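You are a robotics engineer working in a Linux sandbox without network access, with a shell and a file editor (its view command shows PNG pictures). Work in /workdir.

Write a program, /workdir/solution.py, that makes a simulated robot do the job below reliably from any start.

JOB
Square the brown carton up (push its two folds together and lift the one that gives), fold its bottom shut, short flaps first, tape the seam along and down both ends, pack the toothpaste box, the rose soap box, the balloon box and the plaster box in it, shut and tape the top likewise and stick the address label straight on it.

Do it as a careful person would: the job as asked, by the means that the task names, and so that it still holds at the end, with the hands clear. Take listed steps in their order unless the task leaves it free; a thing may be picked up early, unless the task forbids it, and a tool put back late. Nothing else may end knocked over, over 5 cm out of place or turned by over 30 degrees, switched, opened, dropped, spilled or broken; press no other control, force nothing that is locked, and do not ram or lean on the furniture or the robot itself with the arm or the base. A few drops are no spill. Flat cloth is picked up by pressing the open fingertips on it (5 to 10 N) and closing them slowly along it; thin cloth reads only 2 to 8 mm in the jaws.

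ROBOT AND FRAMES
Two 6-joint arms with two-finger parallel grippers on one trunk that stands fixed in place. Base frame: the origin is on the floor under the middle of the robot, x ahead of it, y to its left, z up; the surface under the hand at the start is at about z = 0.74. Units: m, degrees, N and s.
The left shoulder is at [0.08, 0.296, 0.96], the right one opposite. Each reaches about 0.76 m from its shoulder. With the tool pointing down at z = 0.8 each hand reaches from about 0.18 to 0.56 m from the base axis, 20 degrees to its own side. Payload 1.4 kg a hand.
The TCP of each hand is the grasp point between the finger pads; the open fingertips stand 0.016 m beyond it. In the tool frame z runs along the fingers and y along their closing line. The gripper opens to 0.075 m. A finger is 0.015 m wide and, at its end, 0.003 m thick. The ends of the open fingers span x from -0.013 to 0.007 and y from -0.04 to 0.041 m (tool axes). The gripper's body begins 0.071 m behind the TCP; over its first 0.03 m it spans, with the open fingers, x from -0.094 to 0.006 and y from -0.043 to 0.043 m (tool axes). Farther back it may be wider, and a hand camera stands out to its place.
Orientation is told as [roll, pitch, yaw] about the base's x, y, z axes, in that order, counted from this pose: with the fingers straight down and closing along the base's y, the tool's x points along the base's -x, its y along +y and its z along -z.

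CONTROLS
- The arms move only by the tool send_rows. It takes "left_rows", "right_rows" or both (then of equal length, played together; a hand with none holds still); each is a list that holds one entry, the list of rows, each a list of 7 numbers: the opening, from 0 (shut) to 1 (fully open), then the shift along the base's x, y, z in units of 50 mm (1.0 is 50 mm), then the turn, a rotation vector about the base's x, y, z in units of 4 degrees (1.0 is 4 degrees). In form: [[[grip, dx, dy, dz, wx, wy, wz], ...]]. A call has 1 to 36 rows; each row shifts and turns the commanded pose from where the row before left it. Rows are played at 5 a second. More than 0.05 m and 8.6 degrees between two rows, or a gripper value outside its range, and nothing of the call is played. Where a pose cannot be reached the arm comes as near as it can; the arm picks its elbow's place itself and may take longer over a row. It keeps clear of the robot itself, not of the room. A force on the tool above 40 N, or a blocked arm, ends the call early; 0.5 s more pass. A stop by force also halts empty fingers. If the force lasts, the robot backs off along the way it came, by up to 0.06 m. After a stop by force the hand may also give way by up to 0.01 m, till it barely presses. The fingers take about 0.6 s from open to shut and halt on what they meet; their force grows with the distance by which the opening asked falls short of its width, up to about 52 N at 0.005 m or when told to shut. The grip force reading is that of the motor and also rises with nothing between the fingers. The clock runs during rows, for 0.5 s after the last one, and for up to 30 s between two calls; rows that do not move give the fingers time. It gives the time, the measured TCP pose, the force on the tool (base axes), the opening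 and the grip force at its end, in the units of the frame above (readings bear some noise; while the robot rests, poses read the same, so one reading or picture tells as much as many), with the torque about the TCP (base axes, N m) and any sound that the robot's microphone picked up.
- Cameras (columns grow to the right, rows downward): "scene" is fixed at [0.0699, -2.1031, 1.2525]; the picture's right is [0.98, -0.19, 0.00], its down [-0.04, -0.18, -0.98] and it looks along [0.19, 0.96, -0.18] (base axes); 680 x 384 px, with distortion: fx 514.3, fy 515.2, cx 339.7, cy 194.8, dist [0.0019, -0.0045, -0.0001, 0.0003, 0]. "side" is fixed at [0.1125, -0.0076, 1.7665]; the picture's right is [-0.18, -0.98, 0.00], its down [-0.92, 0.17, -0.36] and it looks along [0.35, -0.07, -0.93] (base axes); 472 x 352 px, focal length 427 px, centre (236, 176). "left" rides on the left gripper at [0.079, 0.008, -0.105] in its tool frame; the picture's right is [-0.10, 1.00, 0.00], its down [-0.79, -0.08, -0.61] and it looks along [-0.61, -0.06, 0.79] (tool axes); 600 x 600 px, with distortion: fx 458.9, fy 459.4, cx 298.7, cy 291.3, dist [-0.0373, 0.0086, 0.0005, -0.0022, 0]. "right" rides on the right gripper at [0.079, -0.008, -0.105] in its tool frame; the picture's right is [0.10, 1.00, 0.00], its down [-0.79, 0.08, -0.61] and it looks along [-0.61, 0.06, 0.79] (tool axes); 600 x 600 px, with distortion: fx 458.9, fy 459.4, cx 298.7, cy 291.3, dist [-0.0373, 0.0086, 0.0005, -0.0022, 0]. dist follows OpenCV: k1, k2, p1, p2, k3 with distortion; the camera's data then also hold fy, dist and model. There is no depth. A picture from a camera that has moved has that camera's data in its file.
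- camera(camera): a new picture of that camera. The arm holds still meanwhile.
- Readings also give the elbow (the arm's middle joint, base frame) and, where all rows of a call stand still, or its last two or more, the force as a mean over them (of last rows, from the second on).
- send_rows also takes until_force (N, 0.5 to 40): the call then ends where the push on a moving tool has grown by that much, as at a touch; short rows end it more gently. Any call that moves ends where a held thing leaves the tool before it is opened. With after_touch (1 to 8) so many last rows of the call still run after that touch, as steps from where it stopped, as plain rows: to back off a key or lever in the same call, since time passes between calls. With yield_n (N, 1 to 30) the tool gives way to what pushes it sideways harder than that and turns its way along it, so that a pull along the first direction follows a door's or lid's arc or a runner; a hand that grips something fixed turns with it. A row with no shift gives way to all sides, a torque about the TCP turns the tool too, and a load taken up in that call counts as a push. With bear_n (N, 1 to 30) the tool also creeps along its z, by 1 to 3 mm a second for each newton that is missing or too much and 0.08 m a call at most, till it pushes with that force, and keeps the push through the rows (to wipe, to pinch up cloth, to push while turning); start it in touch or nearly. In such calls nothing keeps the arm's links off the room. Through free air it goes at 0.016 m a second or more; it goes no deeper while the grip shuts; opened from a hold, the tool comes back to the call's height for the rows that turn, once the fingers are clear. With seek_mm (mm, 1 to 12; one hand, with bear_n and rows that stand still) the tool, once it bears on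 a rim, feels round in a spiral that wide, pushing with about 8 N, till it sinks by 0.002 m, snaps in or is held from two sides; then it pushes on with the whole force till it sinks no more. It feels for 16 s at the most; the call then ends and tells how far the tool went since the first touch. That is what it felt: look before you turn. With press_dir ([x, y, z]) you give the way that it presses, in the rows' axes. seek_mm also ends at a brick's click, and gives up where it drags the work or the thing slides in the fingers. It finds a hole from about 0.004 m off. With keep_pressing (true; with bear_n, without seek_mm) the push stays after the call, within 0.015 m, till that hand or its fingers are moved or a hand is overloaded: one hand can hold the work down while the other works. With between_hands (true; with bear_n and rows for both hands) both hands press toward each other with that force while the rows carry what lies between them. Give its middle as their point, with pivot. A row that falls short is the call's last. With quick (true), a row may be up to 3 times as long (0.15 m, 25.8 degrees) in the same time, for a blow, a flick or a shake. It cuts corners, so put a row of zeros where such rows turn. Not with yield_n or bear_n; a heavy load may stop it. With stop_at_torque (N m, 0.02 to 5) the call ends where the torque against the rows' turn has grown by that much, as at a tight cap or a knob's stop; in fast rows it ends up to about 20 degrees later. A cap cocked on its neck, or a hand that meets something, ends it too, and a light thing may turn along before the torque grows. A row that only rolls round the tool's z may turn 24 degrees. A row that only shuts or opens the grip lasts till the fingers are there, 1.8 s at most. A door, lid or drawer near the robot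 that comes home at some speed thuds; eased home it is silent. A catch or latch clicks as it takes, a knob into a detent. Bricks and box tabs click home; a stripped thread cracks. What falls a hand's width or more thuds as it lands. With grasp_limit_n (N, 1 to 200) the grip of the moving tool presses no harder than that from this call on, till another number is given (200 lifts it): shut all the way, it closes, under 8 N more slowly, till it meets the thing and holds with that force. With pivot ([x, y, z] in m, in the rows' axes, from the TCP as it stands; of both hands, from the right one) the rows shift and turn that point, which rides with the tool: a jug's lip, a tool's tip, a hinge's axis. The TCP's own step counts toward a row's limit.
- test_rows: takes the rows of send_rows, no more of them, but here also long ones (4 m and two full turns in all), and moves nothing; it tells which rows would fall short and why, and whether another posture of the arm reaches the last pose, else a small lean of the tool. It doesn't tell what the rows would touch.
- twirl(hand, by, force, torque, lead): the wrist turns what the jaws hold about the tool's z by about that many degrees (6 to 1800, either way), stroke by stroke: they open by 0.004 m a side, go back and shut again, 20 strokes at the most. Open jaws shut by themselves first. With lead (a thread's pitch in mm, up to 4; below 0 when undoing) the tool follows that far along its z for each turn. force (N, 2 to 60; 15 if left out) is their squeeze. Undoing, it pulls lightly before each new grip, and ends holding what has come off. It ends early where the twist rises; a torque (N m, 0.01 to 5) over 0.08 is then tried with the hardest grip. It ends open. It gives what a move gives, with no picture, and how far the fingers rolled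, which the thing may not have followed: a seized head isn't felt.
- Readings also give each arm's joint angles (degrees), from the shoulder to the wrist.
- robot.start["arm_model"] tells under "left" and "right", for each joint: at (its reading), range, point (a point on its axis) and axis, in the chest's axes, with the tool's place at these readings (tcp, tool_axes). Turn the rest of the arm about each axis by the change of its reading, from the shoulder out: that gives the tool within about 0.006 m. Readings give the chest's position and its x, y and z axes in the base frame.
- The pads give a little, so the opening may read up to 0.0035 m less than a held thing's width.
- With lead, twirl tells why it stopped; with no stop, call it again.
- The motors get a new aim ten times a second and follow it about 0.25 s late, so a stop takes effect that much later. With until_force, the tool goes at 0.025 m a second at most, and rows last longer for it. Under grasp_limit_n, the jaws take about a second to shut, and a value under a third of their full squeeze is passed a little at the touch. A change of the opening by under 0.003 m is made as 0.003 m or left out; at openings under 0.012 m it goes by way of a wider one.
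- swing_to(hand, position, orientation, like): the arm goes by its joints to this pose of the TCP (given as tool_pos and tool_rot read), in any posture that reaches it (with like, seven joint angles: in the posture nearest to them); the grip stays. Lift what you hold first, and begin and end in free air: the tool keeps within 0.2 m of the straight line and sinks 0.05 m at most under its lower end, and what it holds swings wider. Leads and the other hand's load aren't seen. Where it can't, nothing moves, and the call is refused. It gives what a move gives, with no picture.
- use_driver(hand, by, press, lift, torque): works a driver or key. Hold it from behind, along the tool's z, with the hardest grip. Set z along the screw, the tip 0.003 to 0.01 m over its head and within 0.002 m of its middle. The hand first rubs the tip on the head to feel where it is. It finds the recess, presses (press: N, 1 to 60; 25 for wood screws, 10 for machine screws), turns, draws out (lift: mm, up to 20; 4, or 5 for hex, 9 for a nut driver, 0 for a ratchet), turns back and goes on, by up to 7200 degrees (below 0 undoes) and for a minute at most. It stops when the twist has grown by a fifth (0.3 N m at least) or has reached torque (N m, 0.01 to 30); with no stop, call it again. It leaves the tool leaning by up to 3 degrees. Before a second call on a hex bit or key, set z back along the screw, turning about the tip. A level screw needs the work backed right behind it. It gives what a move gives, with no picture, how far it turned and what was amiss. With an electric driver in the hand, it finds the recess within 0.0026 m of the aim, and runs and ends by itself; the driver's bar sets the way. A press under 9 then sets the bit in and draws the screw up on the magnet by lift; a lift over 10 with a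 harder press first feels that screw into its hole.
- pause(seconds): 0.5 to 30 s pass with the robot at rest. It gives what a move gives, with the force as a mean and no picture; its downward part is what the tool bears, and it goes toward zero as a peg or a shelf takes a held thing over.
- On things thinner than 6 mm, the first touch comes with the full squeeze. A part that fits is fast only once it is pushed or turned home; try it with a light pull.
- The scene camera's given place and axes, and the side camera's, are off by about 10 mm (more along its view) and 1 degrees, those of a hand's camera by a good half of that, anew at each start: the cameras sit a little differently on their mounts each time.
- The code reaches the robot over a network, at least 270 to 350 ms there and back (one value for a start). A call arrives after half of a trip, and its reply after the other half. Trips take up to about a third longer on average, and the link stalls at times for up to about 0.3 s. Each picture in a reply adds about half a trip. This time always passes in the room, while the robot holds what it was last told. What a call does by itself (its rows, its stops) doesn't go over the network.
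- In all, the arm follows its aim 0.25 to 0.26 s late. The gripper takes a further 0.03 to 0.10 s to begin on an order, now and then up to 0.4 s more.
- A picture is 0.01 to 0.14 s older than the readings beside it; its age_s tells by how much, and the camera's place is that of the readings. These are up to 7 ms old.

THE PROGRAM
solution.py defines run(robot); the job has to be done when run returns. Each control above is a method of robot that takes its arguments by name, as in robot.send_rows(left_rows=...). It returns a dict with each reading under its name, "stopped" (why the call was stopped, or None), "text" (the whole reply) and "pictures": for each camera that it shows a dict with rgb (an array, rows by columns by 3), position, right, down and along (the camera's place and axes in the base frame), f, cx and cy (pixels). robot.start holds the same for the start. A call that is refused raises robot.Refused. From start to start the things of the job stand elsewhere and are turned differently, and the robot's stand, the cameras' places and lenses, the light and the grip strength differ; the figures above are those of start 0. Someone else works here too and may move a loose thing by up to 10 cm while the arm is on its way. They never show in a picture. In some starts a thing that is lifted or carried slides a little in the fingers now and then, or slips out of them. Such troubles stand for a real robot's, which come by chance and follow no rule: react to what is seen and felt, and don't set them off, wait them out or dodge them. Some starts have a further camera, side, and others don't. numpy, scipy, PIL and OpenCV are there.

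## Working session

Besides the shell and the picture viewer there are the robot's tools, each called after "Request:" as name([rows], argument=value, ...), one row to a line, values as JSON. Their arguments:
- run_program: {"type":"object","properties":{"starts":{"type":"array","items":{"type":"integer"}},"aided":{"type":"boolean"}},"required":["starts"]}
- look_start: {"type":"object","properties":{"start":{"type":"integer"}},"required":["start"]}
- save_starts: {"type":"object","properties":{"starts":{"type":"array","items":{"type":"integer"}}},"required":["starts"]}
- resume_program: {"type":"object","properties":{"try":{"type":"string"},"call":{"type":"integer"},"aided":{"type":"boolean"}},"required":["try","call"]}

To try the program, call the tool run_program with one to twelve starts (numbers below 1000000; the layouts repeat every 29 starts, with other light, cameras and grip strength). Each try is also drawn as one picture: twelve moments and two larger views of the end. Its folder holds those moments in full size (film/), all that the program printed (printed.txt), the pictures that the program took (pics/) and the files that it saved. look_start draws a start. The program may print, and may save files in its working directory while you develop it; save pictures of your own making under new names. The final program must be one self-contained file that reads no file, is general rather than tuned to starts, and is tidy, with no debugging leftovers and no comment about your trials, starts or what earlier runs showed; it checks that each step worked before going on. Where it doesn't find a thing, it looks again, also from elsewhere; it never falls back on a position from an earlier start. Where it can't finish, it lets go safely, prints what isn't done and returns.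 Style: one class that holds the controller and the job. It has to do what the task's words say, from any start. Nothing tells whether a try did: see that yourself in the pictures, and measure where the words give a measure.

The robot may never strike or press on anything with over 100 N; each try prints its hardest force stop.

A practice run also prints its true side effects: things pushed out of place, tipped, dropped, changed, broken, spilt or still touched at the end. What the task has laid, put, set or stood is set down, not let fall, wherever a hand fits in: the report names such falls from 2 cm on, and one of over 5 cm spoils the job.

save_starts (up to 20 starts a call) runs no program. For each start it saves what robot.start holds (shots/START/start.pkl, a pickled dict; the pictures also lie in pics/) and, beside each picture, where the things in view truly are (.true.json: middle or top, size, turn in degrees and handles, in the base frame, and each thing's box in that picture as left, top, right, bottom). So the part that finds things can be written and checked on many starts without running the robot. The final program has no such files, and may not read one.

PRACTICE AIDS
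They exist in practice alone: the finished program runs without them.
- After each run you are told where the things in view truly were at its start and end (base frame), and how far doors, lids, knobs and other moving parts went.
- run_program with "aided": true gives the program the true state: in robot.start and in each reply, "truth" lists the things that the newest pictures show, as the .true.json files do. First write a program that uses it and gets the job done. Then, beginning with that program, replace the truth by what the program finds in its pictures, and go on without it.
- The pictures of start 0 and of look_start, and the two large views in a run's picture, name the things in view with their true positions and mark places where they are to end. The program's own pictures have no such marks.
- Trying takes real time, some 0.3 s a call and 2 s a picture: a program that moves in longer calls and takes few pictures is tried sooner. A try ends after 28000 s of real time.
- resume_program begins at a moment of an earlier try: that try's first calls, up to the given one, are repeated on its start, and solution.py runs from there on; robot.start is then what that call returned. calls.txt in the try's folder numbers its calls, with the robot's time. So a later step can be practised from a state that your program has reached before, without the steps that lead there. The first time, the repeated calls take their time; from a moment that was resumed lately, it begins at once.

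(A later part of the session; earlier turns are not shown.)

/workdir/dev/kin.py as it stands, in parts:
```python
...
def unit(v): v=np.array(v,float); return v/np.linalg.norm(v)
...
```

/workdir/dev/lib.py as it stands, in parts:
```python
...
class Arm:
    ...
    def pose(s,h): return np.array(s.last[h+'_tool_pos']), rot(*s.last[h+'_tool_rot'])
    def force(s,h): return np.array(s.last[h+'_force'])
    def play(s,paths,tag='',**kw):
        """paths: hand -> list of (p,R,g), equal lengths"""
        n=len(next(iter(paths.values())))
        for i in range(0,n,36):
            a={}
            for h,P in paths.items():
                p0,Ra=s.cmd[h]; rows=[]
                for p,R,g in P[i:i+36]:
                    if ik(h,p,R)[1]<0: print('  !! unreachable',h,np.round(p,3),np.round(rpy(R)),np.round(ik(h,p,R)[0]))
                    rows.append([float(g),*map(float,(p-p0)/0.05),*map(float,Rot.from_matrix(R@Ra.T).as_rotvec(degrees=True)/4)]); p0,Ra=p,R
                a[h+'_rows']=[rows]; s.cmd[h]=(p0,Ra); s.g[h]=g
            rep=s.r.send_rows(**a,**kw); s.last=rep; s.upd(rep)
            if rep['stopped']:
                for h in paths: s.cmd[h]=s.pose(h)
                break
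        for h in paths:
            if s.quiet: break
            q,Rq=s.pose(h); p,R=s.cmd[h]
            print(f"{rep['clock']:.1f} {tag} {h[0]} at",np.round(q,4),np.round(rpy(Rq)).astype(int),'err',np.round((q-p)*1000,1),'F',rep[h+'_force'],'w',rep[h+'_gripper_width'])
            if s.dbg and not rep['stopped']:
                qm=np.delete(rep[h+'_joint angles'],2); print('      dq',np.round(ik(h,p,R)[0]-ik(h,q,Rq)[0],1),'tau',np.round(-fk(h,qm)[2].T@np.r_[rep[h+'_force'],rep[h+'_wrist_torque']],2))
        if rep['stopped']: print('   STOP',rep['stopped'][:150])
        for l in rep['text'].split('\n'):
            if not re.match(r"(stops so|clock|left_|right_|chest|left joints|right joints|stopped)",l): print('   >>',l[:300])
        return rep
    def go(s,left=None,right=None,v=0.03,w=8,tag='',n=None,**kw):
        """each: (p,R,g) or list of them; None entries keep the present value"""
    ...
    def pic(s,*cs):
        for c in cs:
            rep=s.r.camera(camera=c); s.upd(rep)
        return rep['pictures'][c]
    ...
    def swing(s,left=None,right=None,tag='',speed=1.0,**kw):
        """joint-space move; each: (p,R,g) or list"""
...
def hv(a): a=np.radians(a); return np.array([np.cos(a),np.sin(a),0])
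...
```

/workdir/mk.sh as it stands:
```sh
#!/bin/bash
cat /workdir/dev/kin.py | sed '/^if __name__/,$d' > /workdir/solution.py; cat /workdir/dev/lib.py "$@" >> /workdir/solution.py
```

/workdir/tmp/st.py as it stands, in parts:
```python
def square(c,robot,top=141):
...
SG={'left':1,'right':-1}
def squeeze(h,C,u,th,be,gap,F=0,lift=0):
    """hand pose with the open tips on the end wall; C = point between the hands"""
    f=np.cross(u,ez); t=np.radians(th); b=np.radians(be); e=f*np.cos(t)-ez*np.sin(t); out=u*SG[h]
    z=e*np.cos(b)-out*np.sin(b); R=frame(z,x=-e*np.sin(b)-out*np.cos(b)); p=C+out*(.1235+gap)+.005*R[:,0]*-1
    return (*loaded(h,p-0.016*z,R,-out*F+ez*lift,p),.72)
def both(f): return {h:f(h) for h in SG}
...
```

Request:
run_program(starts=[22,26,6], aided=true)

```text
start 22: the program ran to its end; ended at 61 s after 35 calls; force stops 0; side effects: sa carton right is still touched; sa carton left is still touched; picture: runs/022_start22/film.png
truly, at the start (base frame, m): brown carton middle [0.5, -0.005, 0.742], turned -90.0 degrees; toothpaste box middle [0.582, 0.357, 0.756], turned 169.0 degrees; brown carton inside top [0.455, -0.005, 0.828], turned -90.0 degrees; rose soap box middle [0.357, 0.295, 0.755], turned 70.0 degrees; balloon box middle [0.464, 0.255, 0.758], turned 122.0 degrees; plaster box middle [0.385, -0.37, 0.753], turned -93.0 degrees; address label middle [0.585, 0.24, 0.815], turned -90.0 degrees; brown carton back bottom flap middle [0.406, -0.175, 0.752], turned to 0.0 degrees (shut 90.0, open 0.0); brown carton front bottom flap middle [0.406, -0.005, 0.742], turned to 0.0 degrees (shut 90.0, open 0.0); brown carton left bottom flap middle [0.41, 0.03, 0.749], turned to 0.0 degrees (shut 90.0, open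 0.0); brown carton right bottom flap middle [0.41, -0.21, 0.745], turned to -0.0 degrees (shut 90.0, open 0.0); brown carton back wall middle [0.5, -0.175, 0.752], turned to 178.0 degrees (shut 90.0, open 0.0); brown carton left wall middle [0.5, 0.03, 0.749], turned to 2.0 degrees (shut 90.0, open 0.0); brown carton right wall middle [0.5, -0.21, 0.745], turned to 2.0 degrees (shut 90.0, open 0.0); brown carton back top flap middle [0.594, -0.175, 0.752], turned to 0.0 degrees (shut 90.0, open 0.0); brown carton front top flap middle [0.594, -0.005, 0.742], turned to 0.0 degrees (shut 90.0, open 0.0)
truly, at the end (base frame, m): brown carton middle [0.495, -0.113, 0.783], turned -75.0 degrees; toothpaste box middle [0.582, 0.357, 0.756], turned 169.0 degrees; brown carton inside top [0.445, -0.096, 0.865], turned -75.0 degrees; rose soap box middle [0.357, 0.295, 0.755], turned 70.0 degrees; balloon box middle [0.464, 0.255, 0.758], turned 122.0 degrees; plaster box middle [0.385, -0.37, 0.753], turned -93.0 degrees; address label middle [0.585, 0.24, 0.815], turned -90.0 degrees; brown carton left wall middle [0.472, -0.025, 0.826], turned to 53.0 degrees (shut 90.0, open 0.0); brown carton right wall middle [0.533, -0.247, 0.906], turned to 53.0 degrees (shut 90.0, open 0.0); brown carton right bottom flap middle [0.446, -0.27, 0.908], turned to -0.0 degrees (shut 90.0, open 0.0); brown carton left bottom flap middle [0.385, -0.049, 0.827], turned to -0.0 degrees (shut 90.0, open 0.0); brown carton left top flap middle [0.559, -0.002, 0.825], turned to -0.0 degrees (shut 90.0, open 0.0); brown carton right top flap middle [0.62, -0.223, 0.905], turned to -0.0 degrees (shut 90.0, open 0.0); brown carton back wall middle [0.51, -0.159, 0.949], turned to 127.0 degrees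 (shut 90.0, open 0.0); brown carton back bottom flap middle [0.419, -0.184, 0.95], turned to 0.0 degrees (shut 90.0, open 0.0); brown carton front bottom flap middle [0.404, -0.137, 0.784], turned to 0.0 degrees (shut 90.0, open 0.0)
truly, parts that move: brown carton back bottom flap turns from 90 (shut) to 0 (open) degrees: 0 at the start, 0 to 0 on the way, 0 at the end; brown carton front bottom flap turns from 90 (shut) to 0 (open) degrees: 0 at the start, 0 to 0 on the way, 0 at the end; brown carton left bottom flap turns from 90 (shut) to 0 (open) degrees: 0 at the start, 0 to 0 on the way, -0 at the end; brown carton right bottom flap turns from 90 (shut) to 0 (open) degrees: -0 at the start, -0 to -0 on the way, -0 at the end; brown carton back wall turns from 90 (shut) to 0 (open) degrees: 178 at the start, 46.3 to 178 on the way, 127 at the end; brown carton left wall turns from 90 (shut) to 0 (open) degrees: 2 at the start, 2 to 133.7 on the way, 53 at the end; brown carton right wall turns from 90 (shut) to 0 (open) degrees: 2 at the start, 2 to 133.7 on the way, 53 at the end; brown carton back top flap turns from 90 (shut) to 0 (open) degrees: 0 at the start, 0 to 0 on the way, 0 at the end
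   STOP stopped in row 9 (left hand): the force on the tool changed by as much as was asked; the commanded pose now lies on the row's line, as far along as th
   STOP stopped in row 7 (right hand): the force on the tool changed by as much as was asked; the commanded pose now lies on the row's line, as far along as t
-0.003612917737921939 0.004052812796758176
   T C right wall:75.8
0.000 |l tip-wall [  6. -10.  40.] F [ 1.  1. -1.] |r tip-wall [-40.  -8. -43.] F [ 1. -1. -2.] [-0.97, -0.26, 0.01] 53.0

start 26: the program ran to its end; ended at 63 s after 35 calls; force stops 1, the hardest at 43 N; side effects: none; picture: runs/022_start26/film.png
truly, at the start (base frame, m): brown carton middle [0.52, -0.018, 0.742], turned -97.0 degrees; toothpaste box middle [0.38, 0.24, 0.756], turned -87.0 degrees; brown carton inside top [0.476, -0.012, 0.828], turned -97.0 degrees; rose soap box middle [0.459, 0.203, 0.755], turned 80.0 degrees; balloon box middle [0.52, 0.356, 0.758], turned 16.0 degrees; plaster box middle [0.385, -0.37, 0.753], turned -93.0 degrees; address label middle [0.585, 0.24, 0.815], turned -90.0 degrees; brown carton back bottom flap middle [0.406, -0.175, 0.752], turned to 0.0 degrees (shut 90.0, open 0.0); brown carton front bottom flap middle [0.427, -0.006, 0.742], turned to 0.0 degrees (shut 90.0, open 0.0); brown carton left bottom flap middle [0.435, 0.028, 0.749], turned to 0.0 degrees (shut 90.0, open 0.0); brown carton right bottom flap middle [0.406, -0.21, 0.745], turned to -0.0 degrees (shut 90.0, open 0.0); brown carton back wall middle [0.499, -0.186, 0.752], turned to 178.0 degrees (shut 90.0, open 0.0); brown carton left wall middle [0.524, 0.017, 0.749], turned to 2.0 degrees (shut 90.0, open 0.0); brown carton right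 wall middle [0.495, -0.221, 0.745], turned to 2.0 degrees (shut 90.0, open 0.0); brown carton back top flap middle [0.592, -0.198, 0.752], turned to 0.0 degrees (shut 90.0, open 0.0); brown carton front top flap middle [0.613, -0.029, 0.742], turned to 0.0 degrees (shut 90.0, open 0.0)
truly, at the end (base frame, m): brown carton middle [0.514, -0.083, 0.749], turned -95.0 degrees; toothpaste box middle [0.38, 0.24, 0.756], turned -87.0 degrees; brown carton inside top [0.472, -0.075, 0.836], turned -95.0 degrees; rose soap box middle [0.459, 0.203, 0.755], turned 80.0 degrees; balloon box middle [0.52, 0.356, 0.758], turned 16.0 degrees; plaster box middle [0.385, -0.37, 0.753], turned -93.0 degrees; address label middle [0.585, 0.24, 0.815], turned -90.0 degrees; brown carton left wall middle [0.517, -0.048, 0.754], turned to 2.0 degrees (shut 90.0, open 0.0); brown carton right wall middle [0.497, -0.287, 0.762], turned to 2.0 degrees (shut 90.0, open 0.0); brown carton back wall middle [0.5, -0.252, 0.767], turned to 178.0 degrees (shut 90.0, open 0.0); brown carton right bottom flap middle [0.407, -0.279, 0.763], turned to 0.0 degrees (shut 90.0, open 0.0); brown carton back bottom flap middle [0.407, -0.244, 0.768], turned to 0.3 degrees (shut 90.0, open 0.0); brown carton left bottom flap middle [0.428, -0.04, 0.756], turned to 0.1 degrees (shut 90.0, open 0.0); brown carton front bottom flap middle [0.421, -0.075, 0.751], turned to 0.3 degrees (shut 90.0, open 0.0); brown carton left top flap middle [0.607, -0.056, 0.753], turned to -0.9 degrees (shut 90.0, open 0.0); brown carton back top flap middle [0.593, -0.26, 0.765], turned to 0.1 degrees (shut 90.0, open 0.0)
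truly, parts that move: brown carton back bottom flap turns from 90 (shut) to 0 (open) degrees: 0 at the start, 0 to 0.7 on the way, 0.3 at the end; brown carton front bottom flap turns from 90 (shut) to 0 (open) degrees: 0 at the start, -0.1 to 0.3 on the way, 0.3 at the end; brown carton left bottom flap turns from 90 (shut) to 0 (open) degrees: 0 at the start, 0 to 0.4 on the way, 0.1 at the end; brown carton right bottom flap turns from 90 (shut) to 0 (open) degrees: -0 at the start, -0.4 to -0 on the way, 0 at the end; brown carton back wall turns from 90 (shut) to 0 (open) degrees: 178 at the start, 177.9 to 178 on the way, 178 at the end; brown carton left wall turns from 90 (shut) to 0 (open) degrees: 2 at the start, 2 to 2.1 on the way, 2 at the end; brown carton right wall turns from 90 (shut) to 0 (open) degrees: 2 at the start, 2 to 2.1 on the way, 2 at the end; brown carton back top flap turns from 90 (shut) to 0 (open) degrees: 0 at the start, 0 to 0.1 on the way, 0.1 at the end
   STOP stopped in row 6 (left hand): the force on the tool changed by as much as was asked; the commanded pose now lies on the row's line, as far along as th
   STOP stopped in row 9 (right hand): the force on the tool changed by as much as was asked; the commanded pose now lies on the row's line, as far along as t
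0.0055742728263413754 -0.0009543876969949627
   STOP stopped in row 4 (left hand): the force on the tool passed its limit at 43 N (the readings are from after the stop); the commanded pose is now the mea
   T C right wall:2.0
0.000 |l tip-wall [-20. -17. 113.] F [ 2. -0. -1.] |r tip-wall [-10.  17.  99.] F [ 2.  0. -1.] [-1.0, 0.09, 0.02] 2.0

start 6: the program ran to its end; ended at 59 s after 35 calls; force stops 0; side effects: sa carton right is still touched; sa carton left is still touched; picture: runs/022_start6/film.png
truly, at the start (base frame, m): brown carton middle [0.45, 0.145, 0.742], turned -90.0 degrees; toothpaste box middle [0.296, 0.422, 0.756], turned 78.0 degrees; brown carton inside top [0.405, 0.145, 0.828], turned -90.0 degrees; rose soap box middle [0.41, 0.345, 0.755], turned -93.0 degrees; balloon box middle [0.415, 0.499, 0.758], turned -8.0 degrees; plaster box middle [0.335, -0.22, 0.753], turned -93.0 degrees; address label middle [0.535, 0.39, 0.815], turned -90.0 degrees; brown carton back bottom flap middle [0.356, -0.025, 0.752], turned to 0.0 degrees (shut 90.0, open 0.0); brown carton right bottom flap middle [0.36, -0.06, 0.745], turned to -0.0 degrees (shut 90.0, open 0.0); brown carton front bottom flap middle [0.356, 0.145, 0.742], turned to 0.0 degrees (shut 90.0, open 0.0); brown carton back wall middle [0.45, -0.025, 0.752], turned to 178.0 degrees (shut 90.0, open 0.0); brown carton left bottom flap middle [0.36, 0.18, 0.749], turned to 0.0 degrees (shut 90.0, open 0.0); brown carton right wall middle [0.45, -0.06, 0.745], turned to 2.0 degrees (shut 90.0, open 0.0); label feeder middle [0.561, 0.39, 0.777], turned -90.0 degrees; brown carton left wall middle [0.45, 0.18, 0.749], turned to 2.0 degrees (shut 90.0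, open 0.0); brown carton back top flap middle [0.544, -0.025, 0.752], turned to 0.0 degrees (shut 90.0, open 0.0)
truly, at the end (base frame, m): brown carton middle [0.448, -0.003, 0.766], turned -85.0 degrees; toothpaste box middle [0.296, 0.422, 0.756], turned 78.0 degrees; rose soap box middle [0.41, 0.345, 0.755], turned -93.0 degrees; balloon box middle [0.415, 0.499, 0.758], turned -8.0 degrees; plaster box middle [0.335, -0.22, 0.753], turned -93.0 degrees; address label middle [0.535, 0.39, 0.815], turned -90.0 degrees; brown carton right wall middle [0.458, -0.132, 0.877], turned to 71.0 degrees (shut 90.0, open 0.0); brown carton left wall middle [0.439, 0.106, 0.828], turned to 71.0 degrees (shut 90.0, open 0.0); brown carton right bottom flap middle [0.368, -0.139, 0.877], turned to -0.0 degrees (shut 90.0, open 0.0); brown carton left top flap middle [0.529, 0.113, 0.828], turned to -0.0 degrees (shut 90.0, open 0.0); brown carton left bottom flap middle [0.35, 0.099, 0.828], turned to -0.0 degrees (shut 90.0, open 0.0); brown carton right top flap middle [0.548, -0.124, 0.877], turned to -0.0 degrees (shut 90.0, open 0.0); brown carton back wall middle [0.449, -0.023, 0.939], turned to 109.0 degrees (shut 90.0, open 0.0); brown carton back bottom flap middle [0.356, -0.03, 0.939], turned to 0.0 degrees (shut 90.0, open 0.0); brown carton front top flap middle [0.541, 0.005, 0.766], turned to 0.0 degrees (shut 90.0, open 0.0); brown carton front bottom flap middle [0.354, -0.01, 0.766], turned to 0.0 degrees (shut 90.0, open 0.0)
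truly, parts that move: brown carton back bottom flap turns from 90 (shut) to 0 (open) degrees: 0 at the start, 0 to 0 on the way, 0 at the end; brown carton right bottom flap turns from 90 (shut) to 0 (open) degrees: -0 at the start, -0 to -0 on the way, -0 at the end; brown carton front bottom flap turns from 90 (shut) to 0 (open) degrees: 0 at the start, 0 to 0 on the way, 0 at the end; brown carton back wall turns from 90 (shut) to 0 (open) degrees: 178 at the start, 56.4 to 178 on the way, 109 at the end; brown carton left bottom flap turns from 90 (shut) to 0 (open) degrees: 0 at the start, 0 to 0 on the way, -0 at the end; brown carton right wall turns from 90 (shut) to 0 (open) degrees: 2 at the start, 2 to 123.6 on the way, 71 at the end; brown carton left wall turns from 90 (shut) to 0 (open) degrees: 2 at the start, 2 to 123.6 on the way, 71 at the end; brown carton back top flap turns from 90 (shut) to 0 (open) degrees: 0 at the start, 0 to 0 on the way, 0 at the end
   STOP stopped in row 7 (left hand): the force on the tool changed by as much as was asked; the commanded pose now lies on the row's line, as far along as th
   STOP stopped in row 7 (right hand): the force on the tool changed by as much as was asked; the commanded pose now lies on the row's line, as far along as t
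0.004093419796701969 0.00255460143401387
  !! unreachable right [ 0.437 -0.063  0.905] [-27. -14.   6.] [ 40.  58.  38.  89. 119.  38.]
  !! unreachable right [ 0.435 -0.057  0.902] [-27. -14.   6.] [ 40.  60.  35.  90. 120.  39.]
  !! unreachable right [ 0.433 -0.051  0.898] [-27. -14.   6.] [ 41.  63.  31.  92. 120.  40.]
  !! unreachable right [ 0.432 -0.045  0.895] [-28. -13.   7.] [ 42.  66.  26.  95. 120.  40.]
  !! unreachable right [ 0.43  -0.04   0.892] [-28. -13.   7.] [ 43.  72.  14. 101. 120.  41.]
   >> right hand out of reach, approached as far as the arm can: row 2 (row 2: joint 4 at its end (1 is at the shoulder); short by 0.009 m and 1.0 degrees)
  !! unreachable right [ 0.427 -0.035  0.886] [-28. -13.   7.] [ 43.  71.  17. 100. 120.  42.]
  !! unreachable right [ 0.424 -0.03   0.88 ] [-28. -13.   7.] [ 44.  72.  17.  99. 120.  43.]
  !! unreachable right [ 0.421 -0.025  0.875] [-28. -13.   7.] [ 44.  73.  17.  99. 120.  43.]
  !! unreachable right [ 0.418 -0.02   0.869] [-28. -13.   7.] [ 45.  75.  14. 100. 120.  44.]
  !! unreachable right [ 0.416 -0.016  0.862] [-28. -13.   7.] [ 46.  74.  16.  98. 120.  45.]
  !! unreachable right [ 0.414 -0.012  0.856] [-28. -13.   7.] [ 46.  75.  16.  98. 119.  45.]
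  !! unreachable right [ 0.412 -0.008  0.85 ] [-28. -13.   7.] [ 47.  77.  14.  99. 119.  46.]
  !! unreachable right [ 0.415 -0.014  0.857] [-28. -13.   7.] [ 46.  74.  18.  97. 120.  45.]
  !! unreachable right [ 0.418 -0.02   0.864] [-28. -13.   7.] [ 45.  73.  20.  97. 120.  44.]
  !! unreachable right [ 0.421 -0.025  0.872] [-28. -13.   7.] [ 45.  72.  20.  97. 120.  43.]
  !! unreachable right [ 0.424 -0.031  0.879] [-29. -13.   7.] [ 44.  71.  20.  98. 120.  43.]
  !! unreachable right [ 0.427 -0.037  0.887] [-29. -13.   7.] [ 43.  71.  18.  99. 120.  42.]
  !! unreachable right [ 0.43  -0.042  0.894] [-29. -13.   7.] [ 43.  72.  14. 102. 121.  41.]
  !! unreachable right [ 0.431 -0.051  0.897] [-27. -13.   7.] [ 41.  62.  33.  91. 120.  39.]
   T C right wall:60.6
0.000 |l tip-wall [ 4.  6. 34.] F [ 1.  1. -2.] |r tip-wall [-14.  -2.  -4.] F [ 1. -1. -2.] [-1.0, -0.08, 0.0] 71.0
```

```bash
cd /workdir
sed -i "s/if ik(h,p,R)\[1\]<0: print('  !! unreachable',h,np.round(p,3),np.round(rpy(R)),np.round(ik(h,p,R)\[0\]))/if ik(h,p,R)[1]<0 and not warned: warned=True; print('  !! unreachable',tag,h,np.round(p,3),np.round(rpy(R)),np.round(ik(h,p,R)[0]))/; s/        n=len(next(iter(paths.values())))/        n=len(next(iter(paths.values()))); warned=False/; s/if rep\['stopped'\]: print('   STOP',rep\['stopped'\]\[:150\])/if rep['stopped'] and 'as much as was asked' not in rep['stopped']: print('   STOP',tag,rep['stopped'][:110])/" dev/lib.py
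cat > dev/e11.py <<'E'
def run(robot):
    c=Arm(robot); c.quiet=True
    b,F,th=45,13,38
    c.pic('side'); a,b_=[np.array(c.truth['brown carton %s wall'%h]['centre']) for h in SG]
    C0=(a+b_)/2; u=unit((a-b_)*[1,1,0]); f=np.cross(u,ez)
    def w(deg,lift,dy=0):
        co,si=np.cos(np.radians(deg)),np.sin(np.radians(deg)); p=C0+dy*u; p[2]=.74+.089+lift
        return p+.005*(ez*co+f*si),u,th+deg,b
    c.swing(**both(lambda h: squeeze(h,*w(0,.1),.04))); c.go(**both(lambda h: squeeze(h,*w(0,0),.025)))
    c.go(**both(lambda h: [squeeze(h,*w(0,0),0),squeeze(h,*w(0,0),0,F)]),v=.008)
    for k in ((0,.06),(0,.06,.08),(0,.06),(-8,.06),(-16,.06),(0,.06),(8,.06),(16,.06),(24,.08),(40,.09)):
        c.go(**both(lambda h: squeeze(h,*w(*k),0,F,.5)),v=.012,w=4); c.pic('side')
        s=f'{k}'
        for h in SG:
            p,R=c.pose(h); t=c.truth['brown carton %s wall'%h]; tip=p+.016*R[:,2]
            s+=f" |{h[0]} {np.round((tip-t['centre'])*1000)} F {np.round(c.force(h))}"
        print(s,t['axis'],t['now'])
        if abs(c.force('left')[1])<4: break
E
./mk.sh dev/st.py dev/e11.py
```

```text
(no output)
```

Request:
resume_program(try="015_start3", call=30, aided=true)

```text
start 3: the program ran to its end; ended at 76 s after 16 calls; force stops 0; side effects: sa carton right is still touched; sa carton left is still touched; picture: runs/023_start3/film.png
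truly, at the start (base frame, m): toothpaste box middle [0.31, 0.191, 0.756], turned 104.0 degrees; brown carton inside top [0.405, -0.005, 0.828], turned -90.0 degrees; rose soap box middle [0.419, 0.245, 0.755], turned 168.0 degrees; balloon box middle [0.351, 0.367, 0.758], turned 138.0 degrees; plaster box middle [0.335, -0.37, 0.753], turned -93.0 degrees; address label middle [0.535, 0.24, 0.815], turned -90.0 degrees; blue tape gun middle [0.484, -0.441, 0.769], turned 10.0 degrees; brown carton right bottom flap middle [0.36, -0.21, 0.745], turned to -0.0 degrees (shut 90.0, open 0.0); brown carton back bottom flap middle [0.356, -0.175, 0.752], turned to 0.0 degrees (shut 90.0, open 0.0); brown carton right wall middle [0.45, -0.21, 0.745], turned to 2.0 degrees (shut 90.0, open 0.0); brown carton back wall middle [0.45, -0.175, 0.752], turned to 178.0 degrees (shut 90.0, open 0.0); brown carton right top flap middle [0.54, -0.21, 0.745], turned to -0.0 degrees (shut 90.0, open 0.0); brown carton back top flap middle [0.544, -0.175, 0.752], turned to 0.0 degrees (shut 90.0, open 0.0)
truly, at the end (base frame, m): brown carton middle [0.446, -0.191, 0.755], turned -91.0 degrees; toothpaste box middle [0.31, 0.191, 0.756], turned 104.0 degrees; rose soap box middle [0.419, 0.245, 0.755], turned 168.0 degrees; balloon box middle [0.351, 0.367, 0.758], turned 138.0 degrees; plaster box middle [0.335, -0.37, 0.753], turned -93.0 degrees; address label middle [0.535, 0.24, 0.815], turned -90.0 degrees; brown carton left wall middle [0.45, -0.027, 0.842], turned to 127.8 degrees (shut 90.0, open 0.0); brown carton right wall middle [0.444, -0.268, 0.817], turned to 127.8 degrees (shut 90.0, open 0.0); brown carton left bottom flap middle [0.36, -0.024, 0.842],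 turned to 0.1 degrees (shut 90.0, open 0.0); brown carton right bottom flap middle [0.354, -0.266, 0.817], turned to 0.0 degrees (shut 90.0, open 0.0); brown carton back wall middle [0.448, -0.103, 0.904], turned to 52.2 degrees (shut 90.0, open 0.0); brown carton left top flap middle [0.54, -0.029, 0.842], turned to -0.0 degrees (shut 90.0, open 0.0); brown carton back bottom flap middle [0.355, -0.101, 0.904], turned to 0.0 degrees (shut 90.0, open 0.0); brown carton right top flap middle [0.534, -0.27, 0.817], turned to 0.0 degrees (shut 90.0, open 0.0); brown carton back top flap middle [0.542, -0.106, 0.904], turned to 0.0 degrees (shut 90.0, open 0.0); brown carton front bottom flap middle [0.352, -0.189, 0.755], turned to 0.4 degrees (shut 90.0, open 0.0)
truly, parts that move: brown carton right bottom flap turns from 90 (shut) to 0 (open) degrees: -0 at the start, -0 to -0 on the way, 0 at the end; brown carton back bottom flap turns from 90 (shut) to 0 (open) degrees: 0 at the start, 0 to 0 on the way, 0 at the end; brown carton right wall turns from 90 (shut) to 0 (open) degrees: 2 at the start, 2 to 127.9 on the way, 127.8 at the end; brown carton back wall turns from 90 (shut) to 0 (open) degrees: 178 at the start, 52.1 to 178 on the way, 52.2 at the end; brown carton right top flap turns from 90 (shut) to 0 (open) degrees: -0 at the start, -0 to -0 on the way, 0 at the end; brown carton back top flap turns from 90 (shut) to 0 (open) degrees: 0 at the start, 0 to 0 on the way, 0 at the end; brown carton left wall turns from 90 (shut) to 0 (open) degrees: 88.2 at the start, 88.2 to 127.9 on the way, 127.8 at the end; brown carton left bottom flap turns from 90 (shut) to 0 (open) degrees: 0.1 at the start, 0.1 to 0.1 on the way, 0.1 at the end
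(0, 0.06) |l [-3. -1. 68.] F [ 0. 10. -1.] |r [-1. -2. 65.] F [-1. -9. -1.] [-1.0, 0.02, 0.0] 89.2
(0, 0.06, 0.08) |l [-9. 27. 60.] F [ 2.  5. -1.] |r [-4. 35. 79.] F [-1. -6.  0.] [-1.0, 0.04, 0.02] 125.5
(0, 0.06) |l [-10.  25.  59.] F [-0.  5.  0.] |r [-7. 34. 83.] F [-1. -3.  1.] [-1.0, 0.01, 0.0] 125.5
(-8, 0.06) |l [-12.  26.  61.] F [-1.  6.  1.] |r [-9. 34. 83.] F [-0. -4.  3.] [-1.0, 0.02, 0.0] 125.7
(-16, 0.06) |l [-15.  28.  63.] F [ 0.  6. -2.] |r [-11.  38.  83.] F [ 1. -6.  0.] [-1.0, 0.03, 0.0] 127.9
(0, 0.06) |l [-9. 28. 59.] F [-0.  2. -1.] |r [-5. 37. 85.] F [-1. -3. -1.] [-1.0, 0.03, 0.0] 127.8
```

```bash
cd /workdir; cat > dev/e11.py <<'E'
def run(robot):
    c=Arm(robot); c.quiet=True
    F=12
    for th,b,g in ((38,45,.72),(18,45,.72),(60,45,.72),(85,45,.72),(85,25,.72),(60,25,.72),(38,25,.72),(38,45,.3),(38,45,1),(18,45,.72)):
        c.pic('side'); a,b_=[np.array(c.truth['brown carton %s wall'%h]['centre']) for h in SG]
        C0=(a+b_)/2; u=unit((a-b_)*[1,1,0]); f=np.cross(u,ez)
        sq=lambda h,lift,gap,F=0: (*squeeze(h,C0+(lift+.01)*ez,u,th,b,gap,F)[:2],g)
        c.swing(**both(lambda h: sq(h,0.03,.03))); c.go(**both(lambda h: sq(h,0,.02)))
        c.go(**both(lambda h: [sq(h,0,0),sq(h,0,0,F)]),v=.008); s=f'{th} {b} {g}'
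        for lift in (.01,.02,.03):
            c.go(**both(lambda h: sq(h,lift,0,F)),v=.005); c.pic('side')
            s+=' | '+str([round((c.truth['brown carton %s wall'%h]['centre'][2]-C0[2])*1000) for h in SG])+f" F{c.force('left')[1]:.0f}"
        print(s,c.truth['brown carton right wall']['now'])
        c.go(**both(lambda h: [sq(h,0,0,F),sq(h,0,0),sq(h,0,.02)]),v=.008)
E
./mk.sh dev/st.py dev/e11.py
```

```text
(no output)
```

Request:
resume_program(try="015_start3", call=30, aided=true)

```text
start 3: the program ran to its end; ended at 199 s after 110 calls; force stops 0; side effects: none; picture: runs/024_start3/film.png
truly, at the start (base frame, m): toothpaste box middle [0.31, 0.191, 0.756], turned 104.0 degrees; brown carton inside top [0.405, -0.005, 0.828], turned -90.0 degrees; rose soap box middle [0.419, 0.245, 0.755], turned 168.0 degrees; balloon box middle [0.351, 0.367, 0.758], turned 138.0 degrees; plaster box middle [0.335, -0.37, 0.753], turned -93.0 degrees; address label middle [0.535, 0.24, 0.815], turned -90.0 degrees; blue tape gun middle [0.484, -0.441, 0.769], turned 10.0 degrees; brown carton right bottom flap middle [0.36, -0.21, 0.745], turned to -0.0 degrees (shut 90.0, open 0.0); brown carton back bottom flap middle [0.356, -0.175, 0.752], turned to 0.0 degrees (shut 90.0, open 0.0); brown carton right wall middle [0.45, -0.21, 0.745], turned to 2.0 degrees (shut 90.0, open 0.0); brown carton back wall middle [0.45, -0.175, 0.752], turned to 178.0 degrees (shut 90.0, open 0.0); brown carton right top flap middle [0.54, -0.21, 0.745], turned to -0.0 degrees (shut 90.0, open 0.0); brown carton back top flap middle [0.544, -0.175, 0.752], turned to 0.0 degrees (shut 90.0, open 0.0)
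truly, at the end (base frame, m): brown carton middle [0.472, -0.08, 0.742], turned -69.0 degrees; toothpaste box middle [0.31, 0.191, 0.756], turned 104.0 degrees; rose soap box middle [0.419, 0.245, 0.755], turned 168.0 degrees; balloon box middle [0.351, 0.367, 0.758], turned 138.0 degrees; plaster box middle [0.335, -0.37, 0.753], turned -93.0 degrees; address label middle [0.535, 0.24, 0.815], turned -90.0 degrees; brown carton left wall middle [0.428, 0.031, 0.829], turned to 88.2 degrees (shut 90.0, open 0.0); brown carton right wall middle [0.517, -0.196, 0.829], turned to 88.2 degrees (shut 90.0, open 0.0); brown carton right bottom flap middle [0.433, -0.229, 0.828], turned to 0.0 degrees (shut 90.0, open 0.0); brown carton left bottom flap middle [0.345, -0.002, 0.829], turned to 0.1 degrees (shut 90.0, open 0.0); brown carton left top flap middle [0.512, 0.064, 0.829], turned to -0.0 degrees (shut 90.0, open 0.0); brown carton right top flap middle [0.601, -0.163, 0.828], turned to -0.0 degrees (shut 90.0, open 0.0); brown carton back wall middle [0.474, -0.085, 0.915], turned to 91.8 degrees (shut 90.0, open 0.0); brown carton back bottom flap middle [0.386, -0.119, 0.915], turned to 0.1 degrees (shut 90.0, open 0.0); brown carton back top flap middle [0.561, -0.051, 0.915], turned to 0.1 degrees (shut 90.0, open 0.0); brown carton front bottom flap middle [0.384, -0.114, 0.742], turned to 0.5 degrees (shut 90.0, open 0.0)
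truly, parts that move: brown carton right bottom flap turns from 90 (shut) to 0 (open) degrees: -0 at the start, -0 to -0 on the way, 0 at the end; brown carton back bottom flap turns from 90 (shut) to 0 (open) degrees: 0 at the start, 0 to 2.4 on the way, 0.1 at the end; brown carton right wall turns from 90 (shut) to 0 (open) degrees: 2 at the start, 2 to 89.8 on the way, 88.2 at the end; brown carton back wall turns from 90 (shut) to 0 (open) degrees: 178 at the start, 90.2 to 178 on the way, 91.8 at the end; brown carton right top flap turns from 90 (shut) to 0 (open) degrees: -0 at the start, -0 to -0 on the way, -0 at the end; brown carton back top flap turns from 90 (shut) to 0 (open) degrees: 0 at the start, 0 to 0.1 on the way, 0.1 at the end; brown carton left wall turns from 90 (shut) to 0 (open) degrees: 88.2 at the start, 48.2 to 89.8 on the way, 88.2 at the end; brown carton left bottom flap turns from 90 (shut) to 0 (open) degrees: 0.1 at the start, 0.1 to 0.1 on the way, 0.1 at the end
58] F7 | [8, 72] F5 | [8, 85] F3 56.4
  !! unreachable  left [0.433 0.004 0.887] [-36.  28.  75.] [ 30.  20. 126. -10.  77. 119.]
  !! unreachable  left [0.411 0.055 0.859] [-55.  15.  83.] [ 36.  19. 149. -42. 105. 118.]
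  !! unreachable  left [0.414 0.043 0.844] [-55.  15.  83.] [ 37.  24. 147. -46. 106. 119.]
  !! unreachable  left [0.41  0.001 0.871] [-58.  21.  75.] [ 39.  24. 144. -48. 100. 120.]
  !! unreachable  left [0.41  0.001 0.881] [-58.  21.  75.] [ 39.  22. 144. -45. 100. 120.]
  !! unreachable  left [0.41  0.001 0.891] [-58.  21.  75.] [ 39.  19. 143. -43. 100. 120.]
38 25 0.72 | [2, 19] F9 | [0, 103] F1 | [0, 110] F2 50.8
  !! unreachable  left [0.41  0.001 0.89 ] [-58.  21.  75.] [ 39.  19. 143. -43. 100. 120.]
  !! unreachable  left [0.413 0.053 0.85 ] [-56.  18.  80.] [ 34.  24. 150. -50. 100. 118.]
38 45 0.3 | [-3, 57] F0 | [-3, 59] F1 | [-3, 59] F0 57.4
  !! unreachable  left [0.405 0.065 0.854] [-61.  26.  74.] [ 28.  30. 155. -69.  89. 118.]
  !! unreachable  left [0.409 0.054 0.839] [-61.  26.  74.] [ 30.  35. 152. -72.  90. 119.]
  !! unreachable  left [0.408 0.024 0.862] [-65.  29.  67.] [ 32.  34. 150. -73.  87. 120.]
  !! unreachable  left [0.408 0.024 0.872] [-65.  29.  67.] [ 32.  31. 150. -70.  87. 120.]
  !! unreachable  left [0.408 0.024 0.882] [-65.  29.  67.] [ 32.  28. 150. -67.  87. 120.]
38 45 1 | [4, 4] F9 | [4, 4] F9 | [4, 4] F9 89.7
  !! unreachable  left [0.408 0.024 0.881] [-65.  29.  67.] [ 32.  29. 150. -67.  87. 120.]
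  !! unreachable  left [0.405 0.071 0.871] [-77.  13.  68.] [ 29.  39. 158. -94.  94. 104.]
   >> left hand out of reach, approached as far as the arm can: row 3 (row 3: joint 4 at its end (1 is at the shoulder); short by 0.008 m and 5.0 degrees)
  !! unreachable  left [0.407 0.066 0.856] [-77.  13.  68.] [ 30.  44. 156. -97.  95. 104.]
   >> left hand out of reach, approached as far as the arm can: row 1 (row 1: joint 4 at its end (1 is at the shoulder); short by 0.009 m and 0.0 degrees)
  !! unreachable  left [0.411 0.055 0.841] [-77.  13.  68.] [ 32.  49. 152. -98.  96. 104.]
  !! unreachable  left [0.405 0.025 0.856] [-79.  14.  61.] [ 34.  47. 150. -96.  92. 105.]
  !! unreachable  left [0.405 0.025 0.866] [-79.  14.  61.] [ 34.  44. 151. -94.  92. 105.]
  !! unreachable  left [0.405 0.025 0.876] [-79.  14.  61.] [ 34.  41. 151. -92.  92. 105.]
18 45 0.72 | [5, 10] F6 | [12, 18] F6 | [22, 28] F8 87.8
  !! unreachable  left [0.405 0.025 0.875] [-79.  14.  61.] [ 34.  41. 151. -92.  92. 105.]
```

```bash
cd /workdir; grep -v '!!\|>>' runs/024_start3/printed.txt
```

```text
38 45 0.72 | [0, 0] F10 | [0, 0] F10 | [0, 0] F10 89.2
18 45 0.72 | [6, 7] F8 | [15, 17] F9 | [25, 26] F10 89.4
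60 45 0.72 | [0, 0] F10 | [0, 0] F10 | [0, 0] F10 88.0
85 45 0.72 | [-5, 26] F1 | [-5, 29] F1 | [-5, 32] F1 60.3
85 25 0.72 | [3, 58] F2 | [5, 67] F1 | [6, 72] F1 48.2
60 25 0.72 | [8, 58] F7 | [8, 72] F5 | [8, 85] F3 56.4
38 25 0.72 | [2, 19] F9 | [0, 103] F1 | [0, 110] F2 50.8
38 45 0.3 | [-3, 57] F0 | [-3, 59] F1 | [-3, 59] F0 57.4
38 45 1 | [4, 4] F9 | [4, 4] F9 | [4, 4] F9 89.7
18 45 0.72 | [5, 10] F6 | [12, 18] F6 | [22, 28] F8 87.8
```

```bash
cd /workdir
cat > dev/e11.py <<'E'
def run(robot):
    c=Arm(robot); c.quiet=True
    F=24
    for th,b,g in ((18,45,.72),(38,45,.72),(60,45,.72),(38,60,.72),(38,35,.72)):
        c.pic('side'); a,b_=[np.array(c.truth['brown carton %s wall'%h]['centre']) for h in SG]
        C0=(a+b_)/2; u=unit((a-b_)*[1,1,0]); f=np.cross(u,ez)
        sq=lambda h,lift,gap,F=0: (*squeeze(h,C0+(lift+.02)*ez,u,th,b,gap,F)[:2],g)
        c.swing(**both(lambda h: sq(h,0.03,.03))); c.go(**both(lambda h: sq(h,0,.02)))
        c.go(**both(lambda h: [sq(h,0,0),sq(h,0,0,F)]),v=.008); s=f'{th} {b} {g}'; z0={h:c.pose(h)[0][2] for h in SG}
        c.pic('left')
        for lift in (-.015,-.03):
            c.go(**both(lambda h: sq(h,lift,0,F)),v=.005)
            s+=' | '+str([round((c.pose(h)[0][2]-z0[h])*1000) for h in SG])+f" F{np.round(c.force('left'))}{np.round(c.force('right'))}"
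        c.pic('side'); print(s,c.truth['brown carton right wall']['now'])
        c.go(**both(lambda h: [sq(h,-.015,0,F),sq(h,-.015,0),sq(h,0,.02)]),v=.008)
E
./mk.sh dev/st.py dev/e11.py
```

```text
(no output)
```

Request:
resume_program(try="015_start3", call=30, aided=true)

```text
start 3: the program ran to its end; ended at 122 s after 45 calls; force stops 0; side effects: none; picture: runs/025_start3/film.png
truly, at the start (base frame, m): toothpaste box middle [0.31, 0.191, 0.756], turned 104.0 degrees; brown carton inside top [0.405, -0.005, 0.828], turned -90.0 degrees; rose soap box middle [0.419, 0.245, 0.755], turned 168.0 degrees; balloon box middle [0.351, 0.367, 0.758], turned 138.0 degrees; plaster box middle [0.335, -0.37, 0.753], turned -93.0 degrees; address label middle [0.535, 0.24, 0.815], turned -90.0 degrees; blue tape gun middle [0.484, -0.441, 0.769], turned 10.0 degrees; brown carton right bottom flap middle [0.36, -0.21, 0.745], turned to -0.0 degrees (shut 90.0, open 0.0); brown carton back bottom flap middle [0.356, -0.175, 0.752], turned to 0.0 degrees (shut 90.0, open 0.0); brown carton right wall middle [0.45, -0.21, 0.745], turned to 2.0 degrees (shut 90.0, open 0.0); brown carton back wall middle [0.45, -0.175, 0.752], turned to 178.0 degrees (shut 90.0, open 0.0); brown carton right top flap middle [0.54, -0.21, 0.745], turned to -0.0 degrees (shut 90.0, open 0.0); brown carton back top flap middle [0.544, -0.175, 0.752], turned to 0.0 degrees (shut 90.0, open 0.0)
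truly, at the end (base frame, m): brown carton middle [0.529, -0.016, 0.742], turned -67.0 degrees; toothpaste box middle [0.31, 0.191, 0.756], turned 104.0 degrees; brown carton inside top [0.488, -0.033, 0.828], turned -67.0 degrees; rose soap box middle [0.419, 0.245, 0.755], turned 168.0 degrees; balloon box middle [0.351, 0.367, 0.758], turned 138.0 degrees; plaster box middle [0.335, -0.37, 0.753], turned -93.0 degrees; address label middle [0.535, 0.24, 0.815], turned -90.0 degrees; brown carton left wall middle [0.503, 0.046, 0.81], turned to 50.1 degrees (shut 90.0, open 0.0); brown carton right wall middle [0.597, -0.178, 0.808], turned to 50.1 degrees (shut 90.0, open 0.0); brown carton right bottom flap middle [0.514, -0.213, 0.807], turned to -1.1 degrees (shut 90.0, open 0.0); brown carton left bottom flap middle [0.42, 0.01, 0.809], turned to 1.5 degrees (shut 90.0, open 0.0); brown carton left top flap middle [0.586, 0.081, 0.81], turned to -0.0 degrees (shut 90.0, open 0.0); brown carton right top flap middle [0.68, -0.143, 0.808], turned to -0.0 degrees (shut 90.0, open 0.0); label feeder middle [0.561, 0.24, 0.777], turned -90.0 degrees; brown carton back wall middle [0.571, -0.116, 0.876], turned to 129.9 degrees (shut 90.0, open 0.0); brown carton back bottom flap middle [0.484, -0.153, 0.875], turned to 1.6 degrees (shut 90.0, open 0.0)
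truly, parts that move: brown carton right bottom flap turns from 90 (shut) to 0 (open) degrees: -0 at the start, -1.1 to 0.4 on the way, -1.1 at the end; brown carton back bottom flap turns from 90 (shut) to 0 (open) degrees: 0 at the start, -0.6 to 7.3 on the way, 1.6 at the end; brown carton right wall turns from 90 (shut) to 0 (open) degrees: 2 at the start, 2 to 90.6 on the way, 50.1 at the end; brown carton back wall turns from 90 (shut) to 0 (open) degrees: 178 at the start, 89.4 to 178 on the way, 129.9 at the end; brown carton right top flap turns from 90 (shut) to 0 (open) degrees: -0 at the start, -0 to -0 on the way, -0 at the end; brown carton back top flap turns from 90 (shut) to 0 (open) degrees: 0 at the start, 0 to 0 on the way, 0 at the end; brown carton left wall turns from 90 (shut) to 0 (open) degrees: 88.2 at the start, 45 to 90.6 on the way, 50.1 at the end; brown carton left bottom flap turns from 90 (shut) to 0 (open) degrees: 0.1 at the start, 0.1 to 2.2 on the way, 1.5 at the end
18 45 0.72 | [-3, -3] F[-1. 26.  7.][ -3. -24.  10.] | [-4, -7] F[-4. 28. 10.][ -2. -25.  17.] 90.1
38 45 0.72 | [-15, -15] F[ 1. 22.  0.][ -1. -20.  -0.] | [-29, -31] F[ 1. 21.  1.][ -2. -20.  -0.] 89.2
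60 45 0.72 | [-12, -12] F[-1.  4.  2.][-0. -5.  2.] | [-25, -28] F[1. 2. 1.][ 0. -2.  0.] 45.4
38 60 0.72 | [-7, -13] F[-0.  2.  3.][-1. -3.  0.] | [-18, -26] F[-2.  1.  1.][-3. -2.  6.] 45.0
  !! unreachable  left [0.453 0.072 0.877] [-57.  21.  85.] [ 29.  21. 145. -45. 100. 120.]
   >> left hand out of reach, approached as far as the arm can: row 5 (row 5: joint 6 at its end (1 is at the shoulder); short by 0.007 m and 4.0 degrees)
  !! unreachable  left [0.455 0.067 0.862] [-57.  21.  85.] [ 30.  25. 144. -49. 101. 120.]
  !! unreachable  left [0.46  0.057 0.847] [-57.  21.  85.] [ 31.  30. 142. -51. 102. 121.]
   >> left hand out of reach, approached as far as the arm can: row 2 (row 2: joint 6 at its end (1 is at the shoulder); short by 0.008 m and 1.0 degrees)
  !! unreachable  left [ 0.454 -0.003  0.891] [-66.  29.  69.] [ 34.  32. 138. -59.  91. 122.]
  !! unreachable  left [ 0.454 -0.004  0.876] [-67.  29.  69.] [ 34.  36. 138. -63.  91. 122.]
38 35 0.72 | [-15, -12] F[-1.  1.  2.][-1. -0.  2.] | [-29, -23] F[-3.  4.  2.][ 0. -2.  3.] 67.0
  !! unreachable  left [ 0.454 -0.004  0.873] [-67.  29.  69.] [ 34.  37. 137. -64.  91. 122.]
```

```bash
cd /workdir
cat > dev/e11.py <<'E'
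def run(robot):
    c=Arm(robot); c.quiet=True
    F=11
    def where():
        c.pic('side'); a,b_=[np.array(c.truth['brown carton %s wall'%h]['centre']) for h in SG]
        return (a+b_)/2,unit((a-b_)*[1,1,0])
    def sq(h,lift,gap,F=0,C=None,U=None): return (*squeeze(h,(C0 if C is None else C)+(lift+.04)*ez,u if U is None else U,th,b,gap,F)[:2],g)
    th,b,g=18,45,.72; C0,u=where()
    c.swing(**both(lambda h: sq(h,0.03,.03))); c.go(**both(lambda h: sq(h,0,.02))); c.go(**both(lambda h: [sq(h,0,0),sq(h,0,0,F)]),v=.008)
    C1=np.array([.43,-.03,C0[2]])
    c.go(**both(lambda h: [sq(h,.005,0,F),sq(h,.005,0,F,C1,hv(90)),sq(h,0,0,F,C1,hv(90)),sq(h,0,0,0,C1,hv(90)),sq(h,0,.02,0,C1,hv(90))]),v=.01)
    for th,b,g in ((18,72,.72),(38,72,.72),(55,72,.72),(38,60,.72),(30,30,.72),(22,30,.72),(18,45,0),(38,45,0)):
        C0,u=where()
        c.swing(**both(lambda h: sq(h,0.0,.02)))
        c.go(**both(lambda h: [sq(h,0,0),sq(h,0,0,F)]),v=.008); s=f'{th} {b} {g}'
        for lift in (.012,):
            c.go(**both(lambda h: sq(h,lift,0,F)),v=.005); c.pic('side')
            s+=' | '+str([round((c.truth['brown carton %s wall'%h]['centre'][2]-C0[2])*1000) for h in SG])+f" F{c.force('left')[1]:.0f}"
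        print(s,c.truth['brown carton right wall']['now'])
        c.go(**both(lambda h: [sq(h,0,0,F),sq(h,0,0),sq(h,0,.02)]),v=.008)
E
./mk.sh dev/st.py dev/e11.py
```

```text
(no output)
```

Request:
resume_program(try="015_start3", call=30, aided=true)

```text
start 3: the program ran to its end; ended at 131 s after 53 calls; force stops 0; side effects: none; picture: runs/026_start3/film.png
truly, at the start (base frame, m): toothpaste box middle [0.31, 0.191, 0.756], turned 104.0 degrees; brown carton inside top [0.405, -0.005, 0.828], turned -90.0 degrees; rose soap box middle [0.419, 0.245, 0.755], turned 168.0 degrees; balloon box middle [0.351, 0.367, 0.758], turned 138.0 degrees; plaster box middle [0.335, -0.37, 0.753], turned -93.0 degrees; address label middle [0.535, 0.24, 0.815], turned -90.0 degrees; blue tape gun middle [0.484, -0.441, 0.769], turned 10.0 degrees; brown carton right bottom flap middle [0.36, -0.21, 0.745], turned to -0.0 degrees (shut 90.0, open 0.0); brown carton back bottom flap middle [0.356, -0.175, 0.752], turned to 0.0 degrees (shut 90.0, open 0.0); brown carton right wall middle [0.45, -0.21, 0.745], turned to 2.0 degrees (shut 90.0, open 0.0); brown carton back wall middle [0.45, -0.175, 0.752], turned to 178.0 degrees (shut 90.0, open 0.0); brown carton right top flap middle [0.54, -0.21, 0.745], turned to -0.0 degrees (shut 90.0, open 0.0); brown carton back top flap middle [0.544, -0.175, 0.752], turned to 0.0 degrees (shut 90.0, open 0.0)
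truly, at the end (base frame, m): brown carton middle [0.434, -0.053, 0.742], turned -97.0 degrees; toothpaste box middle [0.31, 0.191, 0.756], turned 104.0 degrees; rose soap box middle [0.419, 0.245, 0.755], turned 168.0 degrees; plaster box middle [0.335, -0.37, 0.753], turned -93.0 degrees; address label middle [0.54, 0.246, 0.815], turned -98.0 degrees; brown carton left wall middle [0.448, 0.065, 0.829], turned to 88.2 degrees (shut 90.0, open 0.0); brown carton right wall middle [0.419, -0.177, 0.829], turned to 88.2 degrees (shut 90.0, open 0.0); brown carton left bottom flap middle [0.359, 0.076, 0.829], turned to 0.1 degrees (shut 90.0, open 0.0); brown carton right bottom flap middle [0.33, -0.166, 0.828], turned to 0.0 degrees (shut 90.0, open 0.0); brown carton left top flap middle [0.538, 0.054, 0.829], turned to -0.0 degrees (shut 90.0, open 0.0); brown carton right top flap middle [0.508, -0.188, 0.828], turned to 0.0 degrees (shut 90.0, open 0.0); brown carton back wall middle [0.433, -0.058, 0.915], turned to 91.8 degrees (shut 90.0, open 0.0); brown carton back bottom flap middle [0.34, -0.047, 0.915], turned to 0.0 degrees (shut 90.0, open 0.0); brown carton back top flap middle [0.526, -0.07, 0.915], turned to 0.0 degrees (shut 90.0, open 0.0); label feeder middle [0.562, 0.239, 0.777], turned -89.0 degrees; brown carton front bottom flap middle [0.341, -0.042, 0.742], turned to 0.4 degrees (shut 90.0, open 0.0)
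truly, parts that move: brown carton right bottom flap turns from 90 (shut) to 0 (open) degrees: -0 at the start, -0 to -0 on the way, 0 at the end; brown carton back bottom flap turns from 90 (shut) to 0 (open) degrees: 0 at the start, 0 to 0 on the way, 0 at the end; brown carton right wall turns from 90 (shut) to 0 (open) degrees: 2 at the start, 2 to 91.3 on the way, 88.2 at the end; brown carton back wall turns from 90 (shut) to 0 (open) degrees: 178 at the start, 88.7 to 178 on the way, 91.8 at the end; brown carton right top flap turns from 90 (shut) to 0 (open) degrees: -0 at the start, -0 to -0 on the way, 0 at the end; brown carton back top flap turns from 90 (shut) to 0 (open) degrees: 0 at the start, 0 to 0 on the way, 0 at the end; brown carton left wall turns from 90 (shut) to 0 (open) degrees: 88.2 at the start, 87.1 to 91.3 on the way, 88.2 at the end; brown carton left bottom flap turns from 90 (shut) to 0 (open) degrees: 0.1 at the start, 0.1 to 0.1 on the way, 0.1 at the end
18 72 0.72 | [10, 10] F8 89.9
38 72 0.72 | [10, 10] F6 90.2
55 72 0.72 | [9, 11] F5 89.2
38 60 0.72 | [0, 10] F8 87.1
30 30 0.72 | [0, 0] F10 89.7
22 30 0.72 | [0, 0] F10 90.3
18 45 0 | [-1, 11] F9 91.1
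38 45 0 | [0, 0] F8 88.7
```

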